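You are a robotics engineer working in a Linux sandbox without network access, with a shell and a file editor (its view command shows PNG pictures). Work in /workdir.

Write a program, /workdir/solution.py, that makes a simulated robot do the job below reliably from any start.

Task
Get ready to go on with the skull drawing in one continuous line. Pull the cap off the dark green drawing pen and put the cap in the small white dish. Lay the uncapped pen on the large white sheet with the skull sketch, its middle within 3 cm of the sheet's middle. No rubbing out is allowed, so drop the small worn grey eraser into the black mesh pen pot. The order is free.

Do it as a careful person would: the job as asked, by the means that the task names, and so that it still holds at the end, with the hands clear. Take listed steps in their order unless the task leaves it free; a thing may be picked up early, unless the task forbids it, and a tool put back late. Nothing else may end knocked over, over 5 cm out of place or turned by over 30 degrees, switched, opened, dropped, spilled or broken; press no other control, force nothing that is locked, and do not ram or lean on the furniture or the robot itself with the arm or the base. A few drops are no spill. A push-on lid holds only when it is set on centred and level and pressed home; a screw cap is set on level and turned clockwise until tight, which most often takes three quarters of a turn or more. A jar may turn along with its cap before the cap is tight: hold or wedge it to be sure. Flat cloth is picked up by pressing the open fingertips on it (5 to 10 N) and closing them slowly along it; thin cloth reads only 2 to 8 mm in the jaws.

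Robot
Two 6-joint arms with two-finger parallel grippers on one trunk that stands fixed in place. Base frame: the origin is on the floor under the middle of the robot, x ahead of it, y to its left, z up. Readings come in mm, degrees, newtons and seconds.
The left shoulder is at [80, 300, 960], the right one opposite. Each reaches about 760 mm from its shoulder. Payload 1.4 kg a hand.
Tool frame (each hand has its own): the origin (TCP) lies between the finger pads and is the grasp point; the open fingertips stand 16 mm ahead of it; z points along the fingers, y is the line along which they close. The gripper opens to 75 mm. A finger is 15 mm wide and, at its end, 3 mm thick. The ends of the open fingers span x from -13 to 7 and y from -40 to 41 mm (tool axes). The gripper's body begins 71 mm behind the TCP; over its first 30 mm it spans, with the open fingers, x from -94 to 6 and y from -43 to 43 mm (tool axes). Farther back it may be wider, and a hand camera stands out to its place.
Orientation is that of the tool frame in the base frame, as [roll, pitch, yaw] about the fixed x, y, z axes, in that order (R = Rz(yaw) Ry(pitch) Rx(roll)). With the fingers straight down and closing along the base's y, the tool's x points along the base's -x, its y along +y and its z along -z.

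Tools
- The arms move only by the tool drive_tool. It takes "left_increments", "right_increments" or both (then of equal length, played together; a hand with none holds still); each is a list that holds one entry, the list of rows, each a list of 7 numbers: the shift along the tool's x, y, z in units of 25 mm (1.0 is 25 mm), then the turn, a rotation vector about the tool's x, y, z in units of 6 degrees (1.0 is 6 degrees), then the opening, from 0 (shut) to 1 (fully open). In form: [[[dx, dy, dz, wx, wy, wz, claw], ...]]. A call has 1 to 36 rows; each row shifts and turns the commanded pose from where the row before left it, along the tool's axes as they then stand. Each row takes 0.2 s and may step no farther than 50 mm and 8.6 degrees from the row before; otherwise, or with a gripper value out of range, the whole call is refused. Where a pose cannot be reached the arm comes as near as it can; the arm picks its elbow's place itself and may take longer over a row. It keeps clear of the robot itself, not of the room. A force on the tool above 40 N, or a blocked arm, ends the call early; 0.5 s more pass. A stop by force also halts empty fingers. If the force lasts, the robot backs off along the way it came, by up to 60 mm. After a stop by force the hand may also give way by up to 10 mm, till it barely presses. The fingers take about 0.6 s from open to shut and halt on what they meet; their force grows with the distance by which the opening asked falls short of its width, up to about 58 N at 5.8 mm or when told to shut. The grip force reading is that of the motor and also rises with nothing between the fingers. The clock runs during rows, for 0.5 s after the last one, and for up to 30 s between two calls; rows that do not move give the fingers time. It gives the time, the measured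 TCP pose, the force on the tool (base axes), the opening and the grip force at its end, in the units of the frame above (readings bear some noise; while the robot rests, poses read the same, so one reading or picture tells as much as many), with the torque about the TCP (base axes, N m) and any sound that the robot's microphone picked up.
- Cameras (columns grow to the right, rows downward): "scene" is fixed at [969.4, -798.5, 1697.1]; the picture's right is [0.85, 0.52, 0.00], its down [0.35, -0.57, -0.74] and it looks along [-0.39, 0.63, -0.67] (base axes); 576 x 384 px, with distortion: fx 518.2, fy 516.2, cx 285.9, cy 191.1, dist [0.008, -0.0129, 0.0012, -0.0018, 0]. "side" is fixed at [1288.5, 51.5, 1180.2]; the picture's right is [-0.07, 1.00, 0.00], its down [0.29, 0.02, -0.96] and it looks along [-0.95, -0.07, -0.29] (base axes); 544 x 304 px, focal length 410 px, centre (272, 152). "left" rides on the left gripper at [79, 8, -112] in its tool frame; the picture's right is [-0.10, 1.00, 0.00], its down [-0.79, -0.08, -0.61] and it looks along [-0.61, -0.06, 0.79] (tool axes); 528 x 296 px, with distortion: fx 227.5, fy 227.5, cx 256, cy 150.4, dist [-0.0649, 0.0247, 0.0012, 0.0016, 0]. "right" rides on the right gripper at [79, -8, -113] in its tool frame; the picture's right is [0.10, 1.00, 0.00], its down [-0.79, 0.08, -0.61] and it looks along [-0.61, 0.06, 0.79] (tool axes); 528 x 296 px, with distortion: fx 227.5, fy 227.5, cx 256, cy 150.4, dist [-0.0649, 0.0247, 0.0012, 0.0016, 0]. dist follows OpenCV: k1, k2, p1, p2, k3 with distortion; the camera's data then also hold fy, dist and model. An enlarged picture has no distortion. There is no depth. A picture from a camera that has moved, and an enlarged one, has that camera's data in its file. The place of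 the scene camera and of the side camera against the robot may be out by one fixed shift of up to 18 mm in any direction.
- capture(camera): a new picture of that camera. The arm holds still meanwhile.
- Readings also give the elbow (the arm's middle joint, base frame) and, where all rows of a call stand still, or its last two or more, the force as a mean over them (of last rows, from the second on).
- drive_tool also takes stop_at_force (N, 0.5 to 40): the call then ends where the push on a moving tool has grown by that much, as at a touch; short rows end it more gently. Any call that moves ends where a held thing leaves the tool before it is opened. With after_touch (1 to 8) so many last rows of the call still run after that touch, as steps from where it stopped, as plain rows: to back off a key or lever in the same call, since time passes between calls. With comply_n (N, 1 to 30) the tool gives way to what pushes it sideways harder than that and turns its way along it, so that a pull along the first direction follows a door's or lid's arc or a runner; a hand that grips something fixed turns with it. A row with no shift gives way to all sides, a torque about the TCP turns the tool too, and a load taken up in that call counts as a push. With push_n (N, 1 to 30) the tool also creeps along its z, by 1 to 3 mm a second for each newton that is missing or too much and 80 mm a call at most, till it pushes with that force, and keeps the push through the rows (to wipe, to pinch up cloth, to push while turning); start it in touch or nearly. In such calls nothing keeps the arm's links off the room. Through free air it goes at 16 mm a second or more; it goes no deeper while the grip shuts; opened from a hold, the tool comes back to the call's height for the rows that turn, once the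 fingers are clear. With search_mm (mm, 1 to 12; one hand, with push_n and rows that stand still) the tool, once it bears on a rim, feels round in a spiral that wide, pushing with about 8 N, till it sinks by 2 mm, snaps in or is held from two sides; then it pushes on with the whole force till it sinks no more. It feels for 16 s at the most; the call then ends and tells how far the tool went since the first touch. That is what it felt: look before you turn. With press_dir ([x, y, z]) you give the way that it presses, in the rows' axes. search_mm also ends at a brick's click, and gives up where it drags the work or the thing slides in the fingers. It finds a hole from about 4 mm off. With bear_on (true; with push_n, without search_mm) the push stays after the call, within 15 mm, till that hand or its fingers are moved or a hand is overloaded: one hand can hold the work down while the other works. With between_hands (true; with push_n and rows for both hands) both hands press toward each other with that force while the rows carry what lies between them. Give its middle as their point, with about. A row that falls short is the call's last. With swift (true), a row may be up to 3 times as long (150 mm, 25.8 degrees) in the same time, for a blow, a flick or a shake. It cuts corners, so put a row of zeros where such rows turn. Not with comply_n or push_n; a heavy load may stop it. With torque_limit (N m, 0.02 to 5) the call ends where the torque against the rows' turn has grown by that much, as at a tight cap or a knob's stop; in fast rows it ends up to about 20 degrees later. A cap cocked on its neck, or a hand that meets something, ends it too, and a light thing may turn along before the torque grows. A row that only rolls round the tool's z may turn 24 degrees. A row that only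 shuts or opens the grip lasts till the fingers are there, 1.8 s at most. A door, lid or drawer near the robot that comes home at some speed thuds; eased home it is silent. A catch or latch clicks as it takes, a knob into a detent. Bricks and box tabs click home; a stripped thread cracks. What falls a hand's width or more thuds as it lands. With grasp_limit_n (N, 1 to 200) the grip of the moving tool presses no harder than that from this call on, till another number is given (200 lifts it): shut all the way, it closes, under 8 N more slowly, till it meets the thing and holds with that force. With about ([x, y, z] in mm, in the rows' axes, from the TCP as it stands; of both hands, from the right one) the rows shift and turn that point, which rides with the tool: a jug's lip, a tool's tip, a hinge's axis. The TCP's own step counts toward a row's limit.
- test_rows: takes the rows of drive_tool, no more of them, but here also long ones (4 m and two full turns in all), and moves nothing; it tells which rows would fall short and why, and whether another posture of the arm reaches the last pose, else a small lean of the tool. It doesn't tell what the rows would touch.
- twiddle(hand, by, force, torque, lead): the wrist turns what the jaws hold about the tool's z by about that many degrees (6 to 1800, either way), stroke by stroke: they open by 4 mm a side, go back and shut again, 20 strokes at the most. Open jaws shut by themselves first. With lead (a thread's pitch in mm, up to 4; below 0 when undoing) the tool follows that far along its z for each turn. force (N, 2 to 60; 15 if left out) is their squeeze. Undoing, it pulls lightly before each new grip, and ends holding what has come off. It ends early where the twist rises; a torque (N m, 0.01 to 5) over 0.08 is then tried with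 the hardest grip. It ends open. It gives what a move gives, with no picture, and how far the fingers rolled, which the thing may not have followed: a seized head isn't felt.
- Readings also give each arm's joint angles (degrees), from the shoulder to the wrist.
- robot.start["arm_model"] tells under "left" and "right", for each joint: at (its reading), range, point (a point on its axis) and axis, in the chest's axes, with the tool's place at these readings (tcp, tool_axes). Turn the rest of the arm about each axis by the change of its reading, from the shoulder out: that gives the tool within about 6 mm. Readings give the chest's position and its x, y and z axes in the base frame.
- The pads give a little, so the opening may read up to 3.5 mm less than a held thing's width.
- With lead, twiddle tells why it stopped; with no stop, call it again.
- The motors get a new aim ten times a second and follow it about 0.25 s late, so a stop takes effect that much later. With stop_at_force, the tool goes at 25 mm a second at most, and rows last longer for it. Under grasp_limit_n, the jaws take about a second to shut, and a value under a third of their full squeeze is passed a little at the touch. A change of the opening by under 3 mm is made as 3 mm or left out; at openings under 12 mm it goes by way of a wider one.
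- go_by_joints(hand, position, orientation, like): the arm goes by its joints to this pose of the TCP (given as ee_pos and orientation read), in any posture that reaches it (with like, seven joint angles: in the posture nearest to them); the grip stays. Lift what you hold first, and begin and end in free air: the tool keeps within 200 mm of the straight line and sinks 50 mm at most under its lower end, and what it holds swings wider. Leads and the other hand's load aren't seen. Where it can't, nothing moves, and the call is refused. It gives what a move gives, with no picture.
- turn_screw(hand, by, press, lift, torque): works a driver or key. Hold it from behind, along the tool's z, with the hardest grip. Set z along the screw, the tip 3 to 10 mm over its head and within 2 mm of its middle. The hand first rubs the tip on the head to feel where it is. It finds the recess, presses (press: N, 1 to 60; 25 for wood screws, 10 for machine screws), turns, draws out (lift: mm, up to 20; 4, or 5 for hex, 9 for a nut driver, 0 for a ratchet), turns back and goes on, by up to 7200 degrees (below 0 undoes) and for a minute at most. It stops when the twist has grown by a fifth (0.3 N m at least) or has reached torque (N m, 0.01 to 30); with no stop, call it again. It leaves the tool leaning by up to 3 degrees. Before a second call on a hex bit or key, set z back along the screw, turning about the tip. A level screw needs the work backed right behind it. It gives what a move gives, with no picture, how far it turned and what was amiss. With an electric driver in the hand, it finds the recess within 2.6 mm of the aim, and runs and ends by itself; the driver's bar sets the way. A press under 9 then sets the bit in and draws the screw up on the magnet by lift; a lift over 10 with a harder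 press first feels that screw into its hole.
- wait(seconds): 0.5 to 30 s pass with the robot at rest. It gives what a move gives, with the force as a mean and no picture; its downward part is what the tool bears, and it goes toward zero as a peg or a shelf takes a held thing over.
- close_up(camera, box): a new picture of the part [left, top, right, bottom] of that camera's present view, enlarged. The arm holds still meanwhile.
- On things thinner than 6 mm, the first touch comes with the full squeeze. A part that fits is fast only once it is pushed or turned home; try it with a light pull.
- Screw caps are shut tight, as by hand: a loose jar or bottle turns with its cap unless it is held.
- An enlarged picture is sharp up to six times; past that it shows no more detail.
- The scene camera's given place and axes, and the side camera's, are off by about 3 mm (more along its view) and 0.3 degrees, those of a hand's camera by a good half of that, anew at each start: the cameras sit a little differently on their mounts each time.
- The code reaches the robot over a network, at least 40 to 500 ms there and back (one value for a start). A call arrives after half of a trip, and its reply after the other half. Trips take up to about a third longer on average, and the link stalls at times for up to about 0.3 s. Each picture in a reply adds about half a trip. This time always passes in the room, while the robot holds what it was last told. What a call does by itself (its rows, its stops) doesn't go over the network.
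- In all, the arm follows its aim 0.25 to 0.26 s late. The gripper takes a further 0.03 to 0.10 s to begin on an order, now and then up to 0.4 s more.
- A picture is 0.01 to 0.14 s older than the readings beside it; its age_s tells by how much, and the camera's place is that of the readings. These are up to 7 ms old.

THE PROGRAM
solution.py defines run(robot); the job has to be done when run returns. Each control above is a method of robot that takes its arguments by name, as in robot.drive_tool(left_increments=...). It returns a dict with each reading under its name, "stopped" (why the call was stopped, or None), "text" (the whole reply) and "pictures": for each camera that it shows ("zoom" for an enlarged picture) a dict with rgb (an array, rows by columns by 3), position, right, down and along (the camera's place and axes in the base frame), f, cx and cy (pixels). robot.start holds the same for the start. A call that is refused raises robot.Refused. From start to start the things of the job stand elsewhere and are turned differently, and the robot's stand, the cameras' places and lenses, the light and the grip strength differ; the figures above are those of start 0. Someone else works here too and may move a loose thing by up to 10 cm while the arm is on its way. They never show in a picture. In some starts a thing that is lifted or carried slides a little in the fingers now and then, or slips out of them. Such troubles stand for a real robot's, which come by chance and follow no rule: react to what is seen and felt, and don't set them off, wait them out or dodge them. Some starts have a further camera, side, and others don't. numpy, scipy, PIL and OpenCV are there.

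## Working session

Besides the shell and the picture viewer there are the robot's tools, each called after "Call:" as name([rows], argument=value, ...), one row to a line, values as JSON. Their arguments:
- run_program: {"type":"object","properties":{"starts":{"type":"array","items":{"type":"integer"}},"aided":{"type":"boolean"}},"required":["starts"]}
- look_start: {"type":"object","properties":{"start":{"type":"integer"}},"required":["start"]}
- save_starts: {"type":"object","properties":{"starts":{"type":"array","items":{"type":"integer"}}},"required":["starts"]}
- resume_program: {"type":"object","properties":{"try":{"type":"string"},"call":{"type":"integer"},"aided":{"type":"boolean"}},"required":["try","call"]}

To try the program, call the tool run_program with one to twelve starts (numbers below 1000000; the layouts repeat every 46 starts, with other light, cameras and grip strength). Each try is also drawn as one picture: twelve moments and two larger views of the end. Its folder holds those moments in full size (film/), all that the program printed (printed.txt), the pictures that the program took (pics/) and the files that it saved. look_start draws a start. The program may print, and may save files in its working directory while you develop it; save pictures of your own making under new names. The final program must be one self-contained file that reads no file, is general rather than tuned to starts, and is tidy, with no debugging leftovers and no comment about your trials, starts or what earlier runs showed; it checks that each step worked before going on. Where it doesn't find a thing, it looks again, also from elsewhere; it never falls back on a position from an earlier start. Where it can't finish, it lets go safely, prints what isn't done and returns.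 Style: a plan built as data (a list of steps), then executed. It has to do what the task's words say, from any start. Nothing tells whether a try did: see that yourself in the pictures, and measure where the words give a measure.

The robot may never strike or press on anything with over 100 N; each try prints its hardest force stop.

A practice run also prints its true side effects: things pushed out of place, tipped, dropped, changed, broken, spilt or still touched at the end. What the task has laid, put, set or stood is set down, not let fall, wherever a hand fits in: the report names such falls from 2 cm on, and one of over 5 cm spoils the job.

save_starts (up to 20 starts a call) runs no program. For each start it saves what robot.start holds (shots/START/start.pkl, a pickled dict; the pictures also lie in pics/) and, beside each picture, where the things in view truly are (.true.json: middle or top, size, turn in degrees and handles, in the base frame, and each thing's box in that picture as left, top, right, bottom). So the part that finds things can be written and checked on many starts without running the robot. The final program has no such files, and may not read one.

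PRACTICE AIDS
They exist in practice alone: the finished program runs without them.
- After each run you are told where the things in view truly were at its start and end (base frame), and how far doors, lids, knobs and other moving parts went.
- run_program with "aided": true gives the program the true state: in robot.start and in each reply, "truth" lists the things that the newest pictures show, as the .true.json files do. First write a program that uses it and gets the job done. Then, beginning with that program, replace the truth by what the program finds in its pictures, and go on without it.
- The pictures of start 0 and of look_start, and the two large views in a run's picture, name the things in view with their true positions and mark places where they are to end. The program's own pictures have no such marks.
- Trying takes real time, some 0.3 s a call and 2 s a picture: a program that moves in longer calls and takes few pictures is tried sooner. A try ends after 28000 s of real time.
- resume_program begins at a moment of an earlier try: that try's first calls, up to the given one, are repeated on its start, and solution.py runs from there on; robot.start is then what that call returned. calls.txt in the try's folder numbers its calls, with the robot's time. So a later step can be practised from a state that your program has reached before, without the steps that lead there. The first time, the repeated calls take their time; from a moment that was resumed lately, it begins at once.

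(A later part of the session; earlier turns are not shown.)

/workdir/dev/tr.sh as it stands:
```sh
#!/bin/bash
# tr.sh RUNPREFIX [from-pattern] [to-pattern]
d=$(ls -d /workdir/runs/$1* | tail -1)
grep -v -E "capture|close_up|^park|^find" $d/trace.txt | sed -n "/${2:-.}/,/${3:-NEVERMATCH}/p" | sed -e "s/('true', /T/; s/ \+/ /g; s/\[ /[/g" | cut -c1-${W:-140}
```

Call:
run_program(starts=[22,23,25,26,29])

```text
start 22: the program ran to its end; ended at 240 s after 145 calls; force stops 0; side effects: none; picture: runs/030_start22/film.png
truly, at the start (base frame, mm): drawing pen middle [482.0, 12.0, 756.0], turned 133.0 degrees; mixing dish middle [337.0, 221.0, 765.0], turned -117.0 degrees; drawing sheet middle [709.0, 209.0, 750.0], its own corners [[461.0, 250.0, 750.0], [749.0, -42.0, 758.0], [961.0, 169.0, 754.0], [663.0, 465.0, 754.0]], 100% lying open; worn eraser middle [567.0, -253.0, 754.0], turned 108.0 degrees; pen pot middle [679.0, -105.0, 799.0], turned 133.0 degrees; brown wrapping paper middle [368.0, 514.0, 752.0], its own corners [[204.0, 507.0, 750.0], [401.0, 389.0, 752.0], [545.0, 516.0, 753.0], [287.0, 689.0, 756.0]], 100% lying open; buff packing paper middle [389.0, 542.0, 752.0], its own corners [[187.0, 575.0, 756.0], [412.0, 357.0, 760.0], [580.0, 515.0, 761.0], [357.0, 745.0, 756.0]], 100% lying open; blank sheet middle [512.0, 527.0, 750.0], its own corners [[332.0, 500.0, 750.0], [478.0, 349.0, 753.0], [691.0, 555.0, 757.0], [546.0, 706.0, 750.0]], 100% lying open; pen cap middle [438.0, -27.0, 756.0], turned 133.0 degrees; white pastel pencil middle [711.0, 547.0, 754.0], turned -52.0 degrees
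truly, at the end (base frame, mm): drawing pen middle [717.0, 201.0, 756.0], turned 80.0 degrees; mixing dish middle [337.0, 221.0, 765.0], turned -117.0 degrees; drawing sheet middle [708.0, 216.0, 750.0], its own corners [[459.0, 255.0, 750.0], [749.0, -36.0, 758.0], [960.0, 176.0, 754.0], [661.0, 471.0, 754.0]], 100% lying open; worn eraser middle [689.0, -101.0, 758.0], turned 100.0 degrees; pen pot middle [679.0, -105.0, 799.0], turned 133.0 degrees; brown wrapping paper middle [368.0, 514.0, 752.0], its own corners [[204.0, 507.0, 750.0], [401.0, 389.0, 752.0], [545.0, 516.0, 753.0], [287.0, 689.0, 756.0]], 100% lying open; buff packing paper middle [389.0, 542.0, 752.0], its own corners [[187.0, 575.0, 756.0], [412.0, 357.0, 760.0], [580.0, 515.0, 761.0], [357.0, 745.0, 756.0]], 100% lying open; blank sheet middle [512.0, 527.0, 750.0], its own corners [[332.0, 500.0, 750.0], [478.0, 349.0, 753.0], [691.0, 555.0, 757.0], [546.0, 706.0, 750.0]], 100% lying open; pen cap middle [341.0, 225.0, 763.0], turned 178.0 degrees
The job is done.
calls 145 pics 57 cpu 20

start 23: the program ran to its end; ended at 140 s after 115 calls; force stops 0; side effects: none; picture: runs/030_start23/film.png
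truly, at the start (base frame, mm): drawing pen middle [447.0, -23.0, 756.0], turned 133.0 degrees; mixing dish middle [275.0, 168.0, 765.0], turned -150.0 degrees; drawing sheet middle [674.0, 174.0, 750.0], its own corners [[425.0, 215.0, 750.0], [714.0, -77.0, 758.0], [925.0, 133.0, 754.0], [628.0, 430.0, 754.0]], 100% lying open; worn eraser middle [471.0, -216.0, 754.0], turned 79.0 degrees; pen pot middle [619.0, -101.0, 799.0], turned 18.0 degrees; brown wrapping paper middle [333.0, 479.0, 752.0], its own corners [[169.0, 472.0, 750.0], [365.0, 353.0, 752.0], [510.0, 480.0, 753.0], [252.0, 654.0, 756.0]], 100% lying open; blank sheet middle [477.0, 492.0, 750.0], its own corners [[297.0, 464.0, 750.0], [443.0, 313.0, 753.0], [656.0, 520.0, 757.0], [510.0, 671.0, 750.0]], 100% lying open; buff packing paper middle [354.0, 507.0, 752.0], its own corners [[152.0, 540.0, 756.0], [377.0, 322.0, 760.0], [545.0, 480.0, 761.0], [321.0, 709.0, 756.0]], 100% lying open; pen cap middle [402.0, -62.0, 756.0], turned 133.0 degrees; white pastel pencil middle [675.0, 512.0, 754.0], turned -52.0 degrees
truly, at the end (base frame, mm): drawing pen middle [668.0, 173.0, 756.0], turned -101.0 degrees; mixing dish middle [275.0, 169.0, 765.0], turned -150.0 degrees; drawing sheet middle [675.0, 179.0, 750.0], its own corners [[426.0, 221.0, 750.0], [712.0, -73.0, 758.0], [926.0, 136.0, 754.0], [631.0, 435.0, 754.0]], 100% lying open; worn eraser middle [642.0, -99.0, 764.0], turned 79.0 degrees; pen pot middle [619.0, -101.0, 799.0], turned 18.0 degrees; brown wrapping paper middle [333.0, 479.0, 752.0], its own corners [[169.0, 472.0, 750.0], [365.0, 353.0, 752.0], [510.0, 480.0, 753.0], [252.0, 654.0, 756.0]], 100% lying open; buff packing paper middle [354.0, 507.0, 752.0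], its own corners [[152.0, 540.0, 756.0], [377.0, 322.0, 760.0], [545.0, 480.0, 761.0], [321.0, 709.0, 756.0]], 100% lying open; blank sheet middle [477.0, 492.0, 750.0], its own corners [[297.0, 464.0, 750.0], [443.0, 313.0, 753.0], [656.0, 520.0, 757.0], [510.0, 671.0, 750.0]], 100% lying open; pen cap middle [278.0, 172.0, 763.0], turned 173.0 degrees; white pastel pencil middle [675.0, 512.0, 754.0], turned -52.0 degrees
truly, parts that move: turntable plate turns from 0 (shut) to 360 (open) degrees: -0 at the start, -0 to -0 on the way, -0 at the end
The job is done.
calls 115 pics 50 cpu 17

start 25: the program ran to its end; ended at 308 s after 204 calls; force stops 0; side effects: none; picture: runs/030_start25/film.png
truly, at the start (base frame, mm): drawing pen middle [376.0, 48.0, 756.0], turned 133.0 degrees; mixing dish middle [332.0, 153.0, 765.0], turned -165.0 degrees; drawing sheet middle [603.0, 245.0, 750.0], its own corners [[354.0, 285.0, 750.0], [643.0, -7.0, 758.0], [854.0, 204.0, 754.0], [557.0, 501.0, 754.0]], 100% lying open; worn eraser middle [525.0, -115.0, 754.0], turned -28.0 degrees; pen pot middle [496.0, 33.0, 799.0], turned 109.0 degrees; blank sheet middle [406.0, 563.0, 750.0], its own corners [[226.0, 535.0, 750.0], [372.0, 384.0, 753.0], [585.0, 591.0, 757.0], [440.0, 741.0, 750.0]], 100% lying open; brown wrapping paper middle [262.0, 550.0, 752.0], its own corners [[98.0, 543.0, 750.0], [294.0, 424.0, 752.0], [439.0, 551.0, 753.0], [181.0, 724.0, 756.0]], 100% lying open; pen cap middle [332.0, 9.0, 756.0], turned 133.0 degrees; buff packing paper middle [283.0, 578.0, 752.0], its own corners [[81.0, 611.0, 756.0], [306.0, 392.0, 760.0], [474.0, 550.0, 761.0], [251.0, 780.0, 756.0]], 100% lying open; white pastel pencil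 middle [605.0, 582.0, 754.0], turned -52.0 degrees; ink bottle cap middle [809.0, 341.0, 803.0], turned -25.0 degrees; ink bottle middle [809.0, 341.0, 778.0], turned -25.0 degrees; model skull middle [747.0, 531.0, 826.0], turned -5.0 degrees
truly, at the end (base frame, mm): drawing pen middle [338.0, 177.0, 781.0], turned -14.0 degrees; mixing dish middle [330.0, 151.0, 765.0], turned -165.0 degrees; drawing sheet middle [602.0, 244.0, 750.0], its own corners [[353.0, 283.0, 750.0], [643.0, -7.0, 758.0], [854.0, 204.0, 754.0], [555.0, 500.0, 754.0]], 100% lying open; worn eraser middle [518.0, 42.0, 758.0], turned -113.0 degrees; pen pot middle [496.0, 33.0, 799.0], turned 109.0 degrees; brown wrapping paper middle [262.0, 550.0, 752.0], its own corners [[98.0, 543.0, 750.0], [294.0, 424.0, 752.0], [439.0, 551.0, 753.0], [181.0, 724.0, 756.0]], 100% lying open; buff packing paper middle [283.0, 578.0, 752.0], its own corners [[81.0, 611.0, 756.0], [306.0, 392.0, 760.0], [474.0, 550.0, 761.0], [251.0, 780.0, 756.0]], 100% lying open; blank sheet middle [406.0, 563.0, 750.0], its own corners [[226.0, 535.0, 750.0], [372.0, 384.0, 753.0], [585.0, 591.0, 757.0], [440.0, 741.0, 750.0]], 100% lying open; white pastel pencil middle [605.0, 582.0, 754.0], turned -52.0 degrees; pen cap middle [579.0, 277.0, 757.0], turned 28.0 degrees; turntable plate middle [559.0, 799.0, 788.0], turned to -0.0 degrees (shut 0.0, open 360.0)
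truly, parts that move: turntable plate turns from 0 (shut) to 360 (open) degrees: -0 at the start, -0 to -0 on the way, -0 at the end
!! call 20 take the eraser is no longer where it was
!! call 156 take a move was stopped: stopped in row 5 (left hand): the arm was blocked (hand on something outside); the commanded pose is now the measured one
!! call 182 fetch the hand can't get there
!! call 186 fetch the hand can't get there
!! call 190 fetch the hand can't get there
!! call 194 fetch the hand can't get there
Not done: lay the pen on the middle of the sheet (it does not look done).
calls 204 pics 102 cpu 36

start 26: the program ran to its end; ended at 148 s after 136 calls; force stops 0; side effects: none; picture: runs/030_start26/film.png
truly, at the start (base frame, mm): drawing pen middle [411.0, 83.0, 756.0], turned 133.0 degrees; mixing dish middle [279.0, 273.0, 765.0], turned -37.0 degrees; drawing sheet middle [639.0, 280.0, 750.0], its own corners [[390.0, 321.0, 750.0], [679.0, 29.0, 758.0], [890.0, 239.0, 754.0], [593.0, 536.0, 754.0]], 100% lying open; worn eraser middle [509.0, -22.0, 754.0], turned -87.0 degrees; pen pot middle [602.0, -47.0, 799.0], turned -141.0 degrees; pen cap middle [367.0, 44.0, 756.0], turned 133.0 degrees; blank sheet middle [441.0, 598.0, 750.0], its own corners [[262.0, 570.0, 750.0], [407.0, 419.0, 753.0], [620.0, 626.0, 757.0], [475.0, 777.0, 750.0]], 100% lying open; brown wrapping paper middle [297.0, 585.0, 752.0], its own corners [[133.0, 578.0, 750.0], [330.0, 459.0, 752.0], [475.0, 586.0, 753.0], [217.0, 760.0, 756.0]], 100% lying open; buff packing paper middle [318.0, 613.0, 752.0], its own corners [[117.0, 646.0, 756.0], [341.0, 428.0, 760.0], [509.0, 586.0, 761.0], [286.0, 815.0, 756.0]], 100% lying open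; white pastel pencil middle [640.0, 618.0, 754.0], turned -52.0 degrees
truly, at the end (base frame, mm): drawing pen middle [631.0, 284.0, 756.0], turned -129.0 degrees; mixing dish middle [279.0, 273.0, 765.0], turned -37.0 degrees; drawing sheet middle [636.0, 280.0, 750.0], its own corners [[387.0, 318.0, 750.0], [678.0, 29.0, 758.0], [888.0, 241.0, 754.0], [588.0, 536.0, 754.0]], 100% lying open; worn eraser middle [614.0, -59.0, 758.0], turned -113.0 degrees; pen pot middle [602.0, -47.0, 799.0], turned -141.0 degrees; brown wrapping paper middle [297.0, 585.0, 752.0], its own corners [[133.0, 578.0, 750.0], [330.0, 459.0, 752.0], [475.0, 586.0, 753.0], [217.0, 760.0, 756.0]], 100% lying open; buff packing paper middle [318.0, 613.0, 752.0], its own corners [[117.0, 646.0, 756.0], [341.0, 428.0, 760.0], [509.0, 586.0, 761.0], [286.0, 815.0, 756.0]], 100% lying open; blank sheet middle [441.0, 598.0, 750.0], its own corners [[262.0, 570.0, 750.0], [407.0, 419.0, 753.0], [620.0, 626.0, 757.0], [475.0, 777.0, 750.0]], 100% lying open; pen cap middle [286.0, 275.0, 763.0], turned 169.0 degrees; white pastel pencil middle [640.0, 618.0, 754.0], turned -52.0 degrees
The job is done.
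calls 136 pics 63 cpu 19

start 29: the program ran to its end; ended at 133 s after 117 calls; force stops 0; side effects: none; picture: runs/030_start29/film.png
truly, at the start (base frame, mm): drawing pen middle [411.0, 12.0, 756.0], turned 133.0 degrees; mixing dish middle [281.0, 140.0, 765.0], turned -21.0 degrees; drawing sheet middle [639.0, 209.0, 750.0], its own corners [[390.0, 250.0, 750.0], [679.0, -42.0, 758.0], [890.0, 169.0, 754.0], [593.0, 465.0, 754.0]], 100% lying open; worn eraser middle [534.0, -192.0, 754.0], turned 87.0 degrees; pen pot middle [694.0, -210.0, 799.0], turned -49.0 degrees; blank sheet middle [441.0, 527.0, 750.0], its own corners [[262.0, 500.0, 750.0], [407.0, 349.0, 753.0], [620.0, 555.0, 757.0], [475.0, 706.0, 750.0]], 100% lying open; brown wrapping paper middle [297.0, 514.0, 752.0], its own corners [[133.0, 507.0, 750.0], [330.0, 389.0, 752.0], [475.0, 516.0, 753.0], [217.0, 689.0, 756.0]], 100% lying open; buff packing paper middle [318.0, 542.0, 752.0], its own corners [[117.0, 575.0, 756.0], [341.0, 357.0, 760.0], [509.0, 515.0, 761.0], [286.0, 745.0, 756.0]], 100% lying open; pen cap middle [367.0, -27.0, 756.0], turned 133.0 degrees; white pastel pencil middle [640.0, 547.0, 754.0], turned -52.0 degrees; model skull middle [782.0, 496.0, 826.0], turned -5.0 degrees
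truly, at the end (base frame, mm): drawing pen middle [637.0, 204.0, 756.0], turned -140.0 degrees; mixing dish middle [282.0, 142.0, 765.0], turned -21.0 degrees; drawing sheet middle [637.0, 208.0, 750.0], its own corners [[389.0, 248.0, 750.0], [679.0, -43.0, 758.0], [889.0, 168.0, 754.0], [590.0, 464.0, 754.0]], 100% lying open; worn eraser middle [704.0, -209.0, 758.0], turned 80.0 degrees; pen pot middle [694.0, -210.0, 799.0], turned -49.0 degrees; brown wrapping paper middle [297.0, 514.0, 752.0], its own corners [[133.0, 507.0, 750.0], [330.0, 389.0, 752.0], [475.0, 516.0, 753.0], [217.0, 689.0, 756.0]], 100% lying open; buff packing paper middle [318.0, 542.0, 752.0], its own corners [[117.0, 575.0, 756.0], [341.0, 357.0, 760.0], [509.0, 515.0, 761.0], [286.0, 745.0, 756.0]], 100% lying open; blank sheet middle [441.0, 527.0, 750.0], its own corners [[262.0, 500.0, 750.0], [407.0, 349.0, 753.0], [620.0, 555.0, 757.0], [475.0, 706.0, 750.0]], 100% lying open; pen cap middle [287.0, 145.0, 763.0], turned 169.0 degrees; white pastel pencil middle [640.0, 547.0, 754.0], turned -52.0 degrees; turntable plate middle [594.0, 764.0, 788.0], turned to -0.0 degrees (shut 0.0, open 360.0); model turntable middle [594.0, 764.0, 765.0], turned -45.0 degrees
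truly, parts that move: turntable plate turns from 0 (shut) to 360 (open) degrees: -0 at the start, -0 to -0 on the way, -0 at the end
The job is done.
calls 117 pics 50 cpu 17
```

View /workdir/runs/030_start25/film.png

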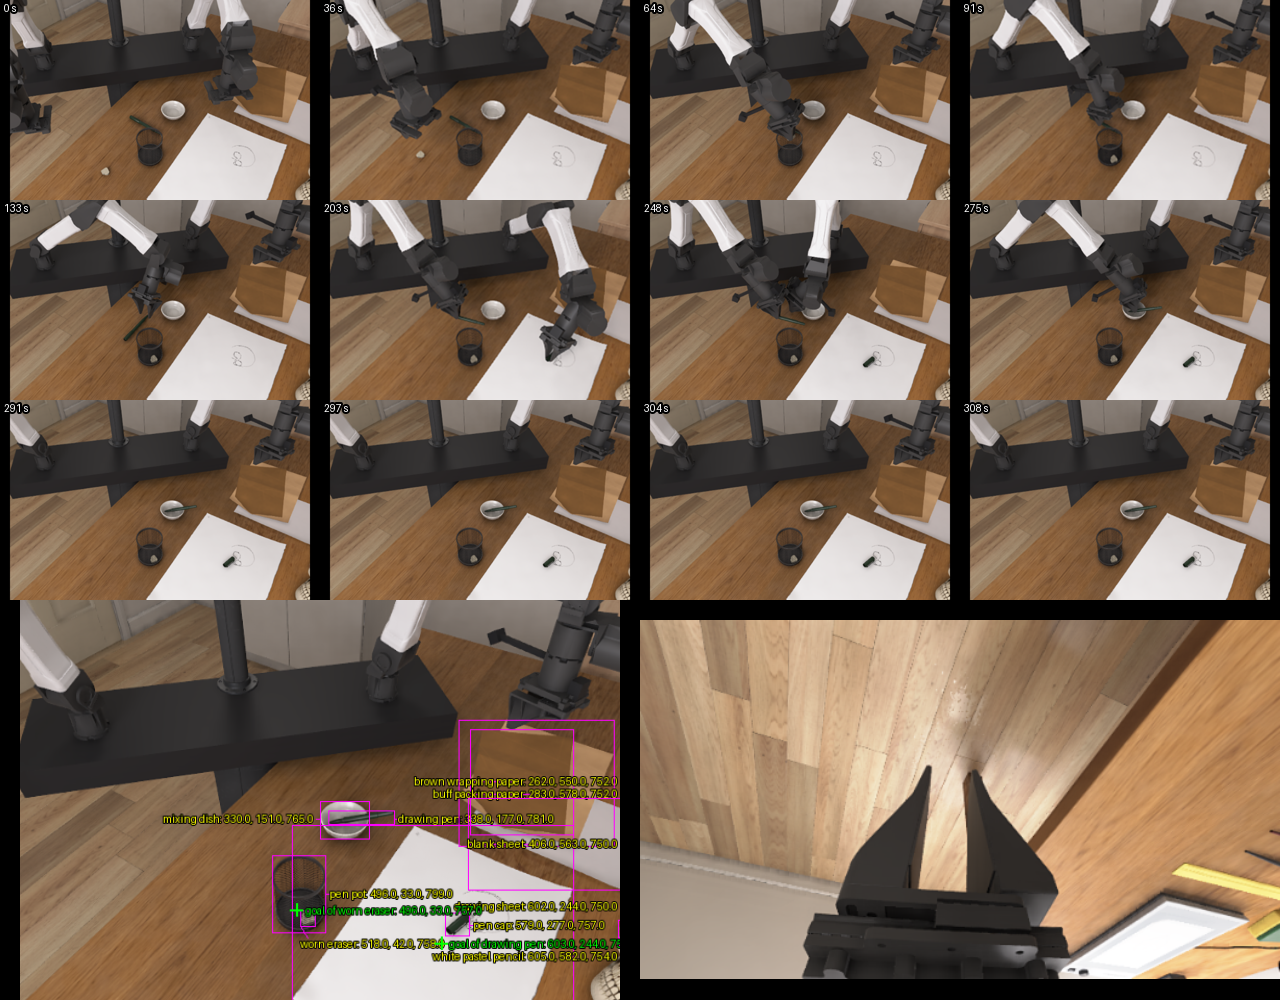

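```bash
cd /workdir; W=170 dev/tr.sh 030_start25 "STEP pull" "STEP put"
```

```text
== STEP pull the cap off the pen
 see capped pen pic 29 [359.4 29.1 41.9] 0.79/0.64 
fetch capped pen
 see capped pen pic 31 [359.9 29.6 41.9] 0.79/0.64 
take right capped pen
 56 79.0 r n1 [301.9 -479.7 947.8] lean 0.4 roll 0.3 lag [-1.9 -0.3 2.2] F [2.3, -1.3, 0.0] w 38.4 0.0 
 57 83.5 r n18 [332.6 4.6 894. ] lean 26.6 roll 0.2 lag [-1.4 -0.8 -6.8] F [0.7, 0.9, 2.3] w 38.4 0.1 
 cal r True [-1.2 1.7 1.8] s [8.4 -6.6 -7.5]
 see capped pen pic 33 [354. 22.9 42.4] 0.85/0.64 
 see dish pic 34 [336.7 152.5 0. ] 0.89/1.00 
 see pot pic 34 [498.4 32.4 0. ] 0.68/1.00 
 see sheet pic 34 [606.8 243.8 134.8] 0.98/0.62 
 60 87.9 r n9 [346.4 17.8 803.8] lean 19.3 roll -0.2 lag [2.5 0.7 -3.4] F [-5.0, -6.1, 1.3] w 38.4 0.0 
 cal r True [-1. 0.6 -0.8] s [7.7 -6.2 -8.2]
 see capped pen pic 35 [358.6 28. 42.2] 0.72/1.00 
 62 90.6 r n3 [356.2 25.5 782.4] lean 19.7 roll -0.3 lag [2. 0.5 -3.6] F [-5.0, -4.4, 0.8] w 38.4 0.0 
 cal r True [-0. 0.2 -0.3] s [7.3 -6.2 -8.6]
 see capped pen pic 36 [360.7 30.1 42.2] 0.69/1.00 
 64 92.8 r n1 [356.2 25.9 772.5] lean 25.2 roll 0.2 lag [1.6 -0. 5.6] F [5.7, 5.4, -3.4] w 38.4 0.0 
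 65 93.9 r n1 [357.3 25.9 770.4] lean 26.3 roll 0.2 lag [0.2 -0.5 0.4] F [1.3, 1.9, 0.9] w 38.4 0.1 
 66 95.0 r n1 [357.3 25.9 770.2] lean 26.3 roll 0.2 lag [0.2 -0.5 -4.3] F [2.0, 2.9, 4.0] w 38.4 0.0 
 67 96.2 r n1 [359.2 27.9 770.7] lean 27.3 roll 0.1 lag [-1.7 -2.5 -4.8] F [3.3, 2.6, 2.2] w 10.3 50.9 {'grasp_limit_n': 50} 
 68 98.0 r n4 [356.8 25.3 801.9] lean 26.2 roll -0.0 lag [2.4 2.6 7.2] F [0.3, -1.3, -3.3] w 10.5 49.3 
set_aside right right
 69 102.8 r n19 [385.8 -1.1 814.6] lean 25.7 roll -0.8 lag [-2.4 -2.2 -7.4] F [-5.0, -3.0, 1.7] w 10.3 50.4 
 cal r True [5.9 -0.9 -1.4] s [2.1 -7.1 -13.1]
 71 105.4 r n3 [382.9 -4.3 780.8] lean 26.2 roll 0.0 lag [-2.4 -1.7 -6.8] F [1.2, 1.0, 1.2] w 10.3 51.3 
 72 106.6 r n2 [384.5 -3.5 768.8] lean 26.2 roll -0.1 lag [-3.8 -1.7 -10.3] F [-2.5, -0.9, 4.4] w 10.3 50.9 
 73 107.7 r n1 [384.3 -3.1 768.6] lean 26.2 roll -0.1 lag [-3.5 -2.1 -15.1] F [0.1, -0.7, 4.9] w 10.3 50.8 
 74 109.0 r n2 [383.2 -4. 769.6] lean 26.3 roll 0.2 lag [-2.1 -0.8 -3. ] F [0.7, 0.0, -0.8] w 10.3 51.0 
 75 110.8 r n4 [382.5 -4.2 769.6] lean 26.2 roll 0.5 lag [-1.4 -0.5 -3. ] F [-2.2, -2.6, 0.5] w 22.3 0.1 
 76 112.5 r n4 [380.4 -6.1 808.4] lean 26.4 roll 1.5 lag [2.1 1.9 6.6] F [-2.5, -3.0, -1.4] w 22.3 0.0 
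 77 118.6 r n26 [303.2 -479.6 948.8] lean 0.2 roll 0.2 lag [-3.2 -0.4 1.2] F [2.9, -2.4, 1.3] w 22.3 0.0 
take right capped pen
 78 119.9 r n1 [302.7 -480. 948.6] lean 0.3 roll 0.3 lag [-2.7 -0. 1.4] F [3.7, -2.1, 1.4] w 38.2 0.1 
 79 124.8 r n20 [313.1 67.6 850.8] lean 35.3 roll 0.2 lag [-0.2 -0.6 -4.2] F [-3.3, -8.8, -0.3] w 38.2 0.1 
 cal r True [-5.4 3.6 -4.6] s [-0.4 -7.7 -17.1]
 see capped pen pic 38 None 
 see capped pen pic 39 [385. -7.2 133.8] 0.64/1.00 
 see dish pic 39 [336.1 148.9 0. ] 0.92/1.00 
 see pot pic 39 [496.3 30.3 0. ] 0.74/1.00 
 see sheet pic 39 [606.3 235.6 135.2] 0.97/0.60 
 82 128.7 r n5 [328.5 52.4 806.8] lean 35.9 roll 0.3 lag [1. -3.7 -4.1] F [0.8, 2.8, 1.0] w 38.2 0.1 
 cal r True [0.1 0.1 0.4] s [-0.6 -8. -17.5]
 see capped pen pic 40 None 
 see capped pen pic 41 [386.6 -9.5 133.7] 0.63/0.99 
 85 132.0 r n3 [330.6 49.7 783.7] lean 36.0 roll -0.1 lag [0.4 -4.4 -6.1] F [0.0, 3.6, 0.0] w 38.2 0.1 
 cal r True [0.1 -0.3 0.3] s [-0.7 -8.3 -17.7]
 see capped pen pic 42 None 
 see capped pen pic 43 [381.9 -4.7 133.2] 0.65/0.88 
 88 134.8 r n1 [332. 44. 779.3] lean 36.4 roll -0.0 lag [-0.3 -3. -4.6] F [-4.0, -6.8, 1.1] w 38.2 0.0 
 89 136.2 r n2 [331.9 47. 767.2] lean 36.4 roll 0.4 lag [-1. -4.6 -7. ] F [0.6, 0.3, 0.7] w 38.2 0.0 
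 90 137.3 r n1 [332.4 46.6 766.3] lean 36.4 roll 0.5 lag [-1.6 -4.4 -11.2] F [-2.4, -3.8, 4.1] w 38.2 0.1 
 91 138.5 r n1 [331.4 44.6 766. ] lean 36.3 roll -0.0 lag [-0.6 -2.4 -10.9] F [-2.2, -4.8, 4.0] w 10.1 50.7 {'grasp_limit_n': 50} 
 92 140.2 r n4 [331.4 43.9 802.9] lean 36.5 roll -0.8 lag [-0.1 0.7 6. ] F [3.6, 7.5, -2.3] w 10.1 51.3 
set_aside right left
 93 148.5 r n36 [380.8 36.4 902.7] lean 48.3 roll -3.4 lag [-16.3 -17.8 -95.9] F [-0.4, 0.4, 2.4] w 10.1 51.2 
 94 150.3 r n5 [364.9 20.5 811.5] lean 36.5 roll -0.1 lag [-0.6 -2.3 -4.8] F [-4.3, -2.8, 2.7] w 10.1 51.0 
 cal r True [0.2 -6.5 0.3] s [-3.2 -8.6 -20.4]
 96 152.8 r n3 [364.3 17.2 781.4] lean 35.5 roll -0.1 lag [-0.9 -1.7 -5.3] F [-2.4, -3.1, 2.2] w 10.1 50.9 
 97 154.1 r n2 [366.9 19.6 767.2] lean 36.5 roll -0.2 lag [-3.7 -3.4 -7.6] F [0.7, 0.3, 1.6] w 10.1 51.3 
 98 155.2 r n1 [368.4 21.4 766.5] lean 37.1 roll -0.3 lag [-5.3 -5.2 -11.9] F [-1.8, -2.6, 5.4] w 10.1 51.1 
take left capped pen
 99 156.5 l n1 [312.4 478.4 943.7] lean 2.0 roll 1.8 lag [-1. -0.3 0.7] F [1.7, 1.7, 0.7] w 38.0 0.1 
 100 162.4 l n25 [424.9 125.8 859.9] lean 36.5 roll 0.1 lag [0.6 -2.1 -3.1] F [-1.6, -0.4, -0.5] w 38.0 0.0 
 cal l True [3.1 -0.9 4. ] s [-1.8 -8.4 -19.6]
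 see capped pen pic 45 [414.4 95.8 240.3] 0.77/0.61 
 see dish pic 46 None 
 see pot pic 46 [495.2 29.1 0. ] 0.70/0.95 
 see sheet pic 46 [606.1 234. 135.6] 0.96/0.58 
 103 165.3 l n1 [438. 139.8 858.7] lean 36.8 roll 0.3 lag [1.5 -0.2 -1.9] F [-9.8, 0.0, -0.9] w 38.0 0.2 
 cal l True [-0.7 -1. 0.7] s [-0.8 -8.3 -18.9]
 see capped pen pic 47 [403.8 78. -118.2] 0.72/0.79 
 see dish pic 48 None 
 see pot pic 48 [496.3 30. 0. ] 0.70/0.96 
 see sheet pic 48 [603.3 237.7 135.6] 0.96/0.57 
 106 168.5 l n1 [427.4 124.3 850.2] lean 36.8 roll -0.8 lag [0.4 -1.8 6.4] F [8.4, 0.0, -1.1] w 38.0 0.1 
 cal l True [0.7 1.9 -0.6] s [-0.6 -8.3 -18.8]
 see capped pen pic 49 [401.7 73.5 -115.9] 0.64/0.76 
 see dish pic 50 None 
 see pot pic 50 [496.4 29.5 0. ] 0.70/0.96 
 see sheet pic 50 [603.4 237.8 135.6] 0.96/0.58 
 109 172.3 l n5 [420.7 98.2 818.9] lean 36.6 roll 1.7 lag [-4.2 -0.7 -5.5] F [0.8, 0.8, 2.1] w 38.0 0.1 
 cal l True [0.3 1. 0.2] s [-0.7 -8.3 -18.9]
 see capped pen pic 51 [401.9 75.3 -116.1] 0.64/0.78 
 111 175.1 l n4 [414.3 100.2 782.2] lean 37.2 roll 0.1 lag [-3.5 -0.9 -5.8] F [-0.1, 0.1, 2.2] w 38.0 0.1 
 cal l True [0.3 -0.6 0.4] s [-0.4 -8.2 -18.6]
 see capped pen pic 52 [397.2 65.3 -114. ] 0.60/0.70 
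 113 177.7 l n2 [412.5 100.7 765. ] lean 37.2 roll -0.5 lag [-3. -0.3 -6.2] F [0.1, 0.9, 1.7] w 38.0 0.0 
 114 178.8 l n1 [412.7 100.1 764.1] lean 37.2 roll -0.3 lag [-3.2 0.3 -10.3] F [-0.4, 0.9, 4.3] w 37.8 0.1 
 115 180.2 l n1 [414.1 100. 763.9] lean 37.2 roll -0.1 lag [-4.6 0.4 -10. ] F [1.2, 0.1, 4.1] w 15.3 51.0 {'grasp_limit_n': 50} 
pull_apart right left
 116 182.0 l n5 [411.5 99.9 797.7] lean 37.5 roll -0.9 lag [2.5 0.2 6. ] F [0.7, 0.2, -1.8] w 14.9 51.1 
 116 182.0 r n5 [367.6 21.7 800.7] lean 36.8 roll 0.3 lag [1.5 0.7 5.8] F [0.2, 0.3, -3.4] w 10.1 51.2 
 117 183.5 l n3 [411.9 100.6 804.1] lean 39.0 roll -0.4 lag [7.4 9. 2.7] F [-0.5, -2.3, -2.6] w 14.9 51.4 
 117 183.5 r n3 [366.8 18.9 809.1] lean 38.4 roll -0.2 lag [-3.4 -5.9 0.1] F [4.6, 5.3, -2.7] w 10.1 51.2 
 118 185.0 l n3 [413.4 101.9 809.9] lean 39.0 roll 0.0 lag [11.4 17.1 -0.4] F [-5.7, -2.4, -0.1] w 14.9 50.5 
 118 185.0 r n3 [367. 18.9 816.1] lean 39.7 roll -0.9 lag [-9.6 -15.1 -6.7] F [7.6, 7.2, -3.7] w 10.1 51.5 
 119 186.4 l n3 [413.8 103.2 816.9] lean 39.3 roll -0.3 lag [16. 25.7 -3.6] F [0.2, -5.0, 0.1] w 14.9 50.9 
 119 186.4 r n3 [366.6 18.5 822.7] lean 40.1 roll -0.6 lag [-15.3 -24.2 -12.8] F [2.6, 4.6, -3.8] w 10.1 50.7 
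 120 187.9 l n3 [414.4 104.7 821.6] lean 39.4 roll -0.2 lag [20.4 34.1 -5.3] F [-4.1, -7.5, -0.5] w 14.9 50.4 
 120 187.9 r n3 [366.7 18.6 827.7] lean 39.7 roll -0.6 lag [-21.7 -33.8 -17.1] F [6.8, 9.4, -4.4] w 10.1 50.6 
 121 189.3 l n3 [414.7 105.8 827.3] lean 39.5 roll -0.6 lag [25.3 43. -8.1] F [-4.6, -9.1, 1.4] w 14.9 50.9 
 121 189.3 r n3 [365.9 18.4 833.7] lean 39.5 roll -0.4 lag [-27.4 -43.2 -22.8] F [7.2, 11.1, -5.4] w 10.1 50.9 
 122 190.9 l n3 [416.4 106.5 833.5] lean 39.3 roll 0.0 lag [28.5 52.4 -11. ] F [-5.3, -10.1, 1.3] w 14.9 50.2 
 122 190.9 r n3 [366.7 18.1 839.3] lean 39.7 roll -0.6 lag [-34.7 -52.6 -28.2] F [5.3, 9.4, -4.4] w 10.1 50.9 
 123 192.4 l n3 [416.1 107.3 837.3] lean 39.2 roll -0.3 lag [33.4 62. -12.2] F [1.2, -13.0, 1.1] w 14.9 51.5 
 123 192.4 r n3 [366.1 18. 843.5] lean 39.4 roll -0.5 lag [-40.7 -62.3 -31.7] F [5.2, 12.1, -4.9] w 10.1 51.0 
 124 193.9 l n3 [416.7 108.3 841.9] lean 39.2 roll -0.2 lag [37.4 71.4 -14.3] F [-7.6, -15.4, 1.6] w 14.9 50.5 
 124 193.9 r n3 [366.3 17.8 848.1] lean 39.8 roll -0.5 lag [-47.7 -71.8 -36.2] F [8.6, 16.2, -4.6] w 10.1 51.2 
 125 195.3 l n3 [460.2 189.1 830.3] lean 21.0 roll 0.5 lag [2.5 0.7 2.2] F [2.7, -0.6, -1.2] w 14.9 51.7 
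 125 195.3 r n3 [309.8 -61.7 812.8] lean 18.7 roll 2.5 lag [0.9 -2.3 0.6] F [0.0, 1.9, -1.7] w 10.1 51.2 
 126 197.8 l n8 [447.6 161.1 810.2] lean 36.7 roll 0.2 lag [-0.3 0.5 -3.3] F [-1.8, -0.3, -0.3] w 14.9 51.2 
 126 197.8 r n8 [359.8 3.5 811.9] lean 36.8 roll -0.3 lag [-0.2 1.3 -2.4] F [-2.0, -1.9, 1.6] w 10.1 50.7 
== check pull the cap off the pen True
== check lay the pen on the middle of the sheet False
== STEP lay the pen on the middle of the sheet
deliver left sheet
 127 202.7 l n20 [594.7 257. 806.7] lean 37.6 roll 0.6 lag [-3.2 1.6 -8.9] F [0.8, -0.2, 1.9] w 14.9 51.0 
 see sheet pic 53 [603.6 237.9 135.6] 0.96/0.50 
 see dish pic 53 [337.4 148. 0. ] 0.92/1.00 
 see pot pic 53 [497.1 29.6 0. ] 0.73/1.00 
 129 204.8 l n3 [590.2 257.9 780.3] lean 37.0 roll -0.1 lag [-2.3 2.4 -7.5] F [-6.0, -0.8, 2.1] w 14.9 51.0 
 130 206.1 l n2 [592.8 258.7 766.9] lean 37.0 roll 0.5 lag [-3.7 2.3 -8.6] F [-1.5, 0.0, 2.3] w 14.9 51.3 
 131 207.1 l n1 [594.9 258.8 767. ] lean 37.3 roll 0.9 lag [-5.8 2.1 -13.6] F [1.3, -0.4, 3.8] w 14.9 50.4 
 see sheet pic 54 [607.2 236.9 135.2] 0.96/0.48 
 133 208.8 l n1 [594.8 258.8 767.5] lean 37.3 roll 0.8 lag [-5.4 2.1 -2.5] F [0.7, 0.3, 1.1] w 14.9 51.1 
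 134 210.5 l n4 [590.8 258.9 767.6] lean 36.8 roll -0.2 lag [-1.4 2.2 -2.8] F [-3.6, -0.3, 0.5] w 27.1 0.3 
 135 212.3 l n5 [587.2 257.6 811.5] lean 36.2 roll -1.2 lag [3.6 1.4 11. ] F [-0.5, -0.4, -1.6] w 27.1 0.2 
 136 216.2 l n15 [303.7 480.5 947.8] lean 0.2 roll -0.1 lag [-3.6 -0.7 2.2] F [4.9, 2.9, 0.0] w 27.1 0.1 
 see sheet pic 55 [605.8 233.6 135.9] 0.97/0.61 
 see pen pic 55 [347.5 49.3 58.1] 0.66/0.81 
 see pen pic 56 [347.7 49.2 58. ] 0.75/0.81 
== check lay the pen on the middle of the sheet False
== STEP lay the pen on the middle of the sheet
fetch pen
 see pen pic 57 [347.8 49.2 58. ] 0.67/0.81 
 see pen pic 58 [347.7 49.2 58.1] 0.75/0.81 
take left pen
 141 220.7 l n1 [303.4 480.2 947.8] lean 0.2 roll -0.2 lag [-3.3 -0.4 2.2] F [3.4, 1.6, -0.7] w 38.0 0.0 
 142 225.8 l n24 [331.1 22.4 1016. ] lean 23.5 roll -18.9 lag [0.7 1.7 -125. ] F [-1.2, 1.0, -0.7] w 38.0 0.0 
 cal l True [2.6 10.9 -5.9] s [2.3 -7.4 -14.3]
 see pen pic 59 None 
 see pen pic 60 [346.7 50.4 58. ] 0.67/0.81 
 see dish pic 60 [336.4 149.9 0. ] 0.91/1.00 
 see pot pic 60 [497.5 30.9 0. ] 0.73/1.00 
 see sheet pic 60 [606.3 236. 135.5] 0.97/0.61 
 145 234.5 l n34 [351.7 117.1 1057.9] lean 39.4 roll 5.0 lag [28.4 -19.4 -170.3] F [-1.0, -0.8, -0.5] w 38.0 0.1 
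 cal l True [-3.6 -0.6 6.6] s [2.5 -7.4 -14. ]
 see pen pic 61 None 
 see pen pic 62 [347. 51.1 58. ] 0.67/0.81 
 see dish pic 62 [336.4 150. 0. ] 0.91/1.00 
 see pot pic 62 [497. 31.5 0. ] 0.73/1.00 
 see sheet pic 62 [606.4 236.2 135.5] 0.97/0.61 
 148 242.0 l n24 [258.6 78.1 832.8] lean 39.9 roll 1.0 lag [6.6 19.1 -169.7] F [-3.1, 1.7, 0.8] w 38.0 0.1 
 cal l True [3.4 -5.3 -2.3] s [3.9 -7.1 -13.4]
 see pen pic 63 None 
 see pen pic 64 [347.5 51.7 57.8] 0.68/0.81 
 151 246.5 l n9 [296.6 85.2 761.5] lean 43.8 roll -3.0 lag [15.1 17.4 -194.7] F [-6.1, 3.9, 19.2] w 37.4 0.0 
 cal l False [0. 0. 0.] s [3.9 -7.1 -13.4]
 see pen pic 65 None 
 see pen pic 66 [347.4 51.8 57.8] 0.69/0.81 
 154 249.9 l n5 [300.3 83.1 763.5] lean 44.0 roll -11.4 lag [55.4 1.1 -217.4] F [-8.1, 7.3, 24.8] w 36.8 0.1 
 155 251.8 l n5 [304. 81.7 764. ] lean 40.5 roll -13.6 lag [106.8 -24.5 -217.7] F [-17.3, 8.5, 26.6] w 35.9 0.0 
 156 253.6 l n5 [289. 84.7 772.2] lean 43.4 roll -17.8 lag [173.2 -51.5 -211.9] F [0.4, -0.1, 0.6] w 38.0 0.0 stopped in row 5 (left hand): the arm was blocked (hand on s
!! call 156 take a move was stopped: stopped in row 5 (left hand): the arm was blocked (hand on something outside); the commanded pose is now the measured one
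let_go
 157 255.2 l n4 [296.4 88.7 799.7] lean 40.0 roll -15.3 lag [-6.8 -4.4 15.8] F [-2.5, 1.9, -3.3] w 37.8 0.1 
 158 261.1 l n25 [309.7 478.5 932.3] lean 4.4 roll -3.4 lag [-9.8 1.3 17.7] F [-2.2, -3.0, -3.3] w 38.0 0.1 
== check put the cap in the dish False
== STEP put the cap in the dish
```

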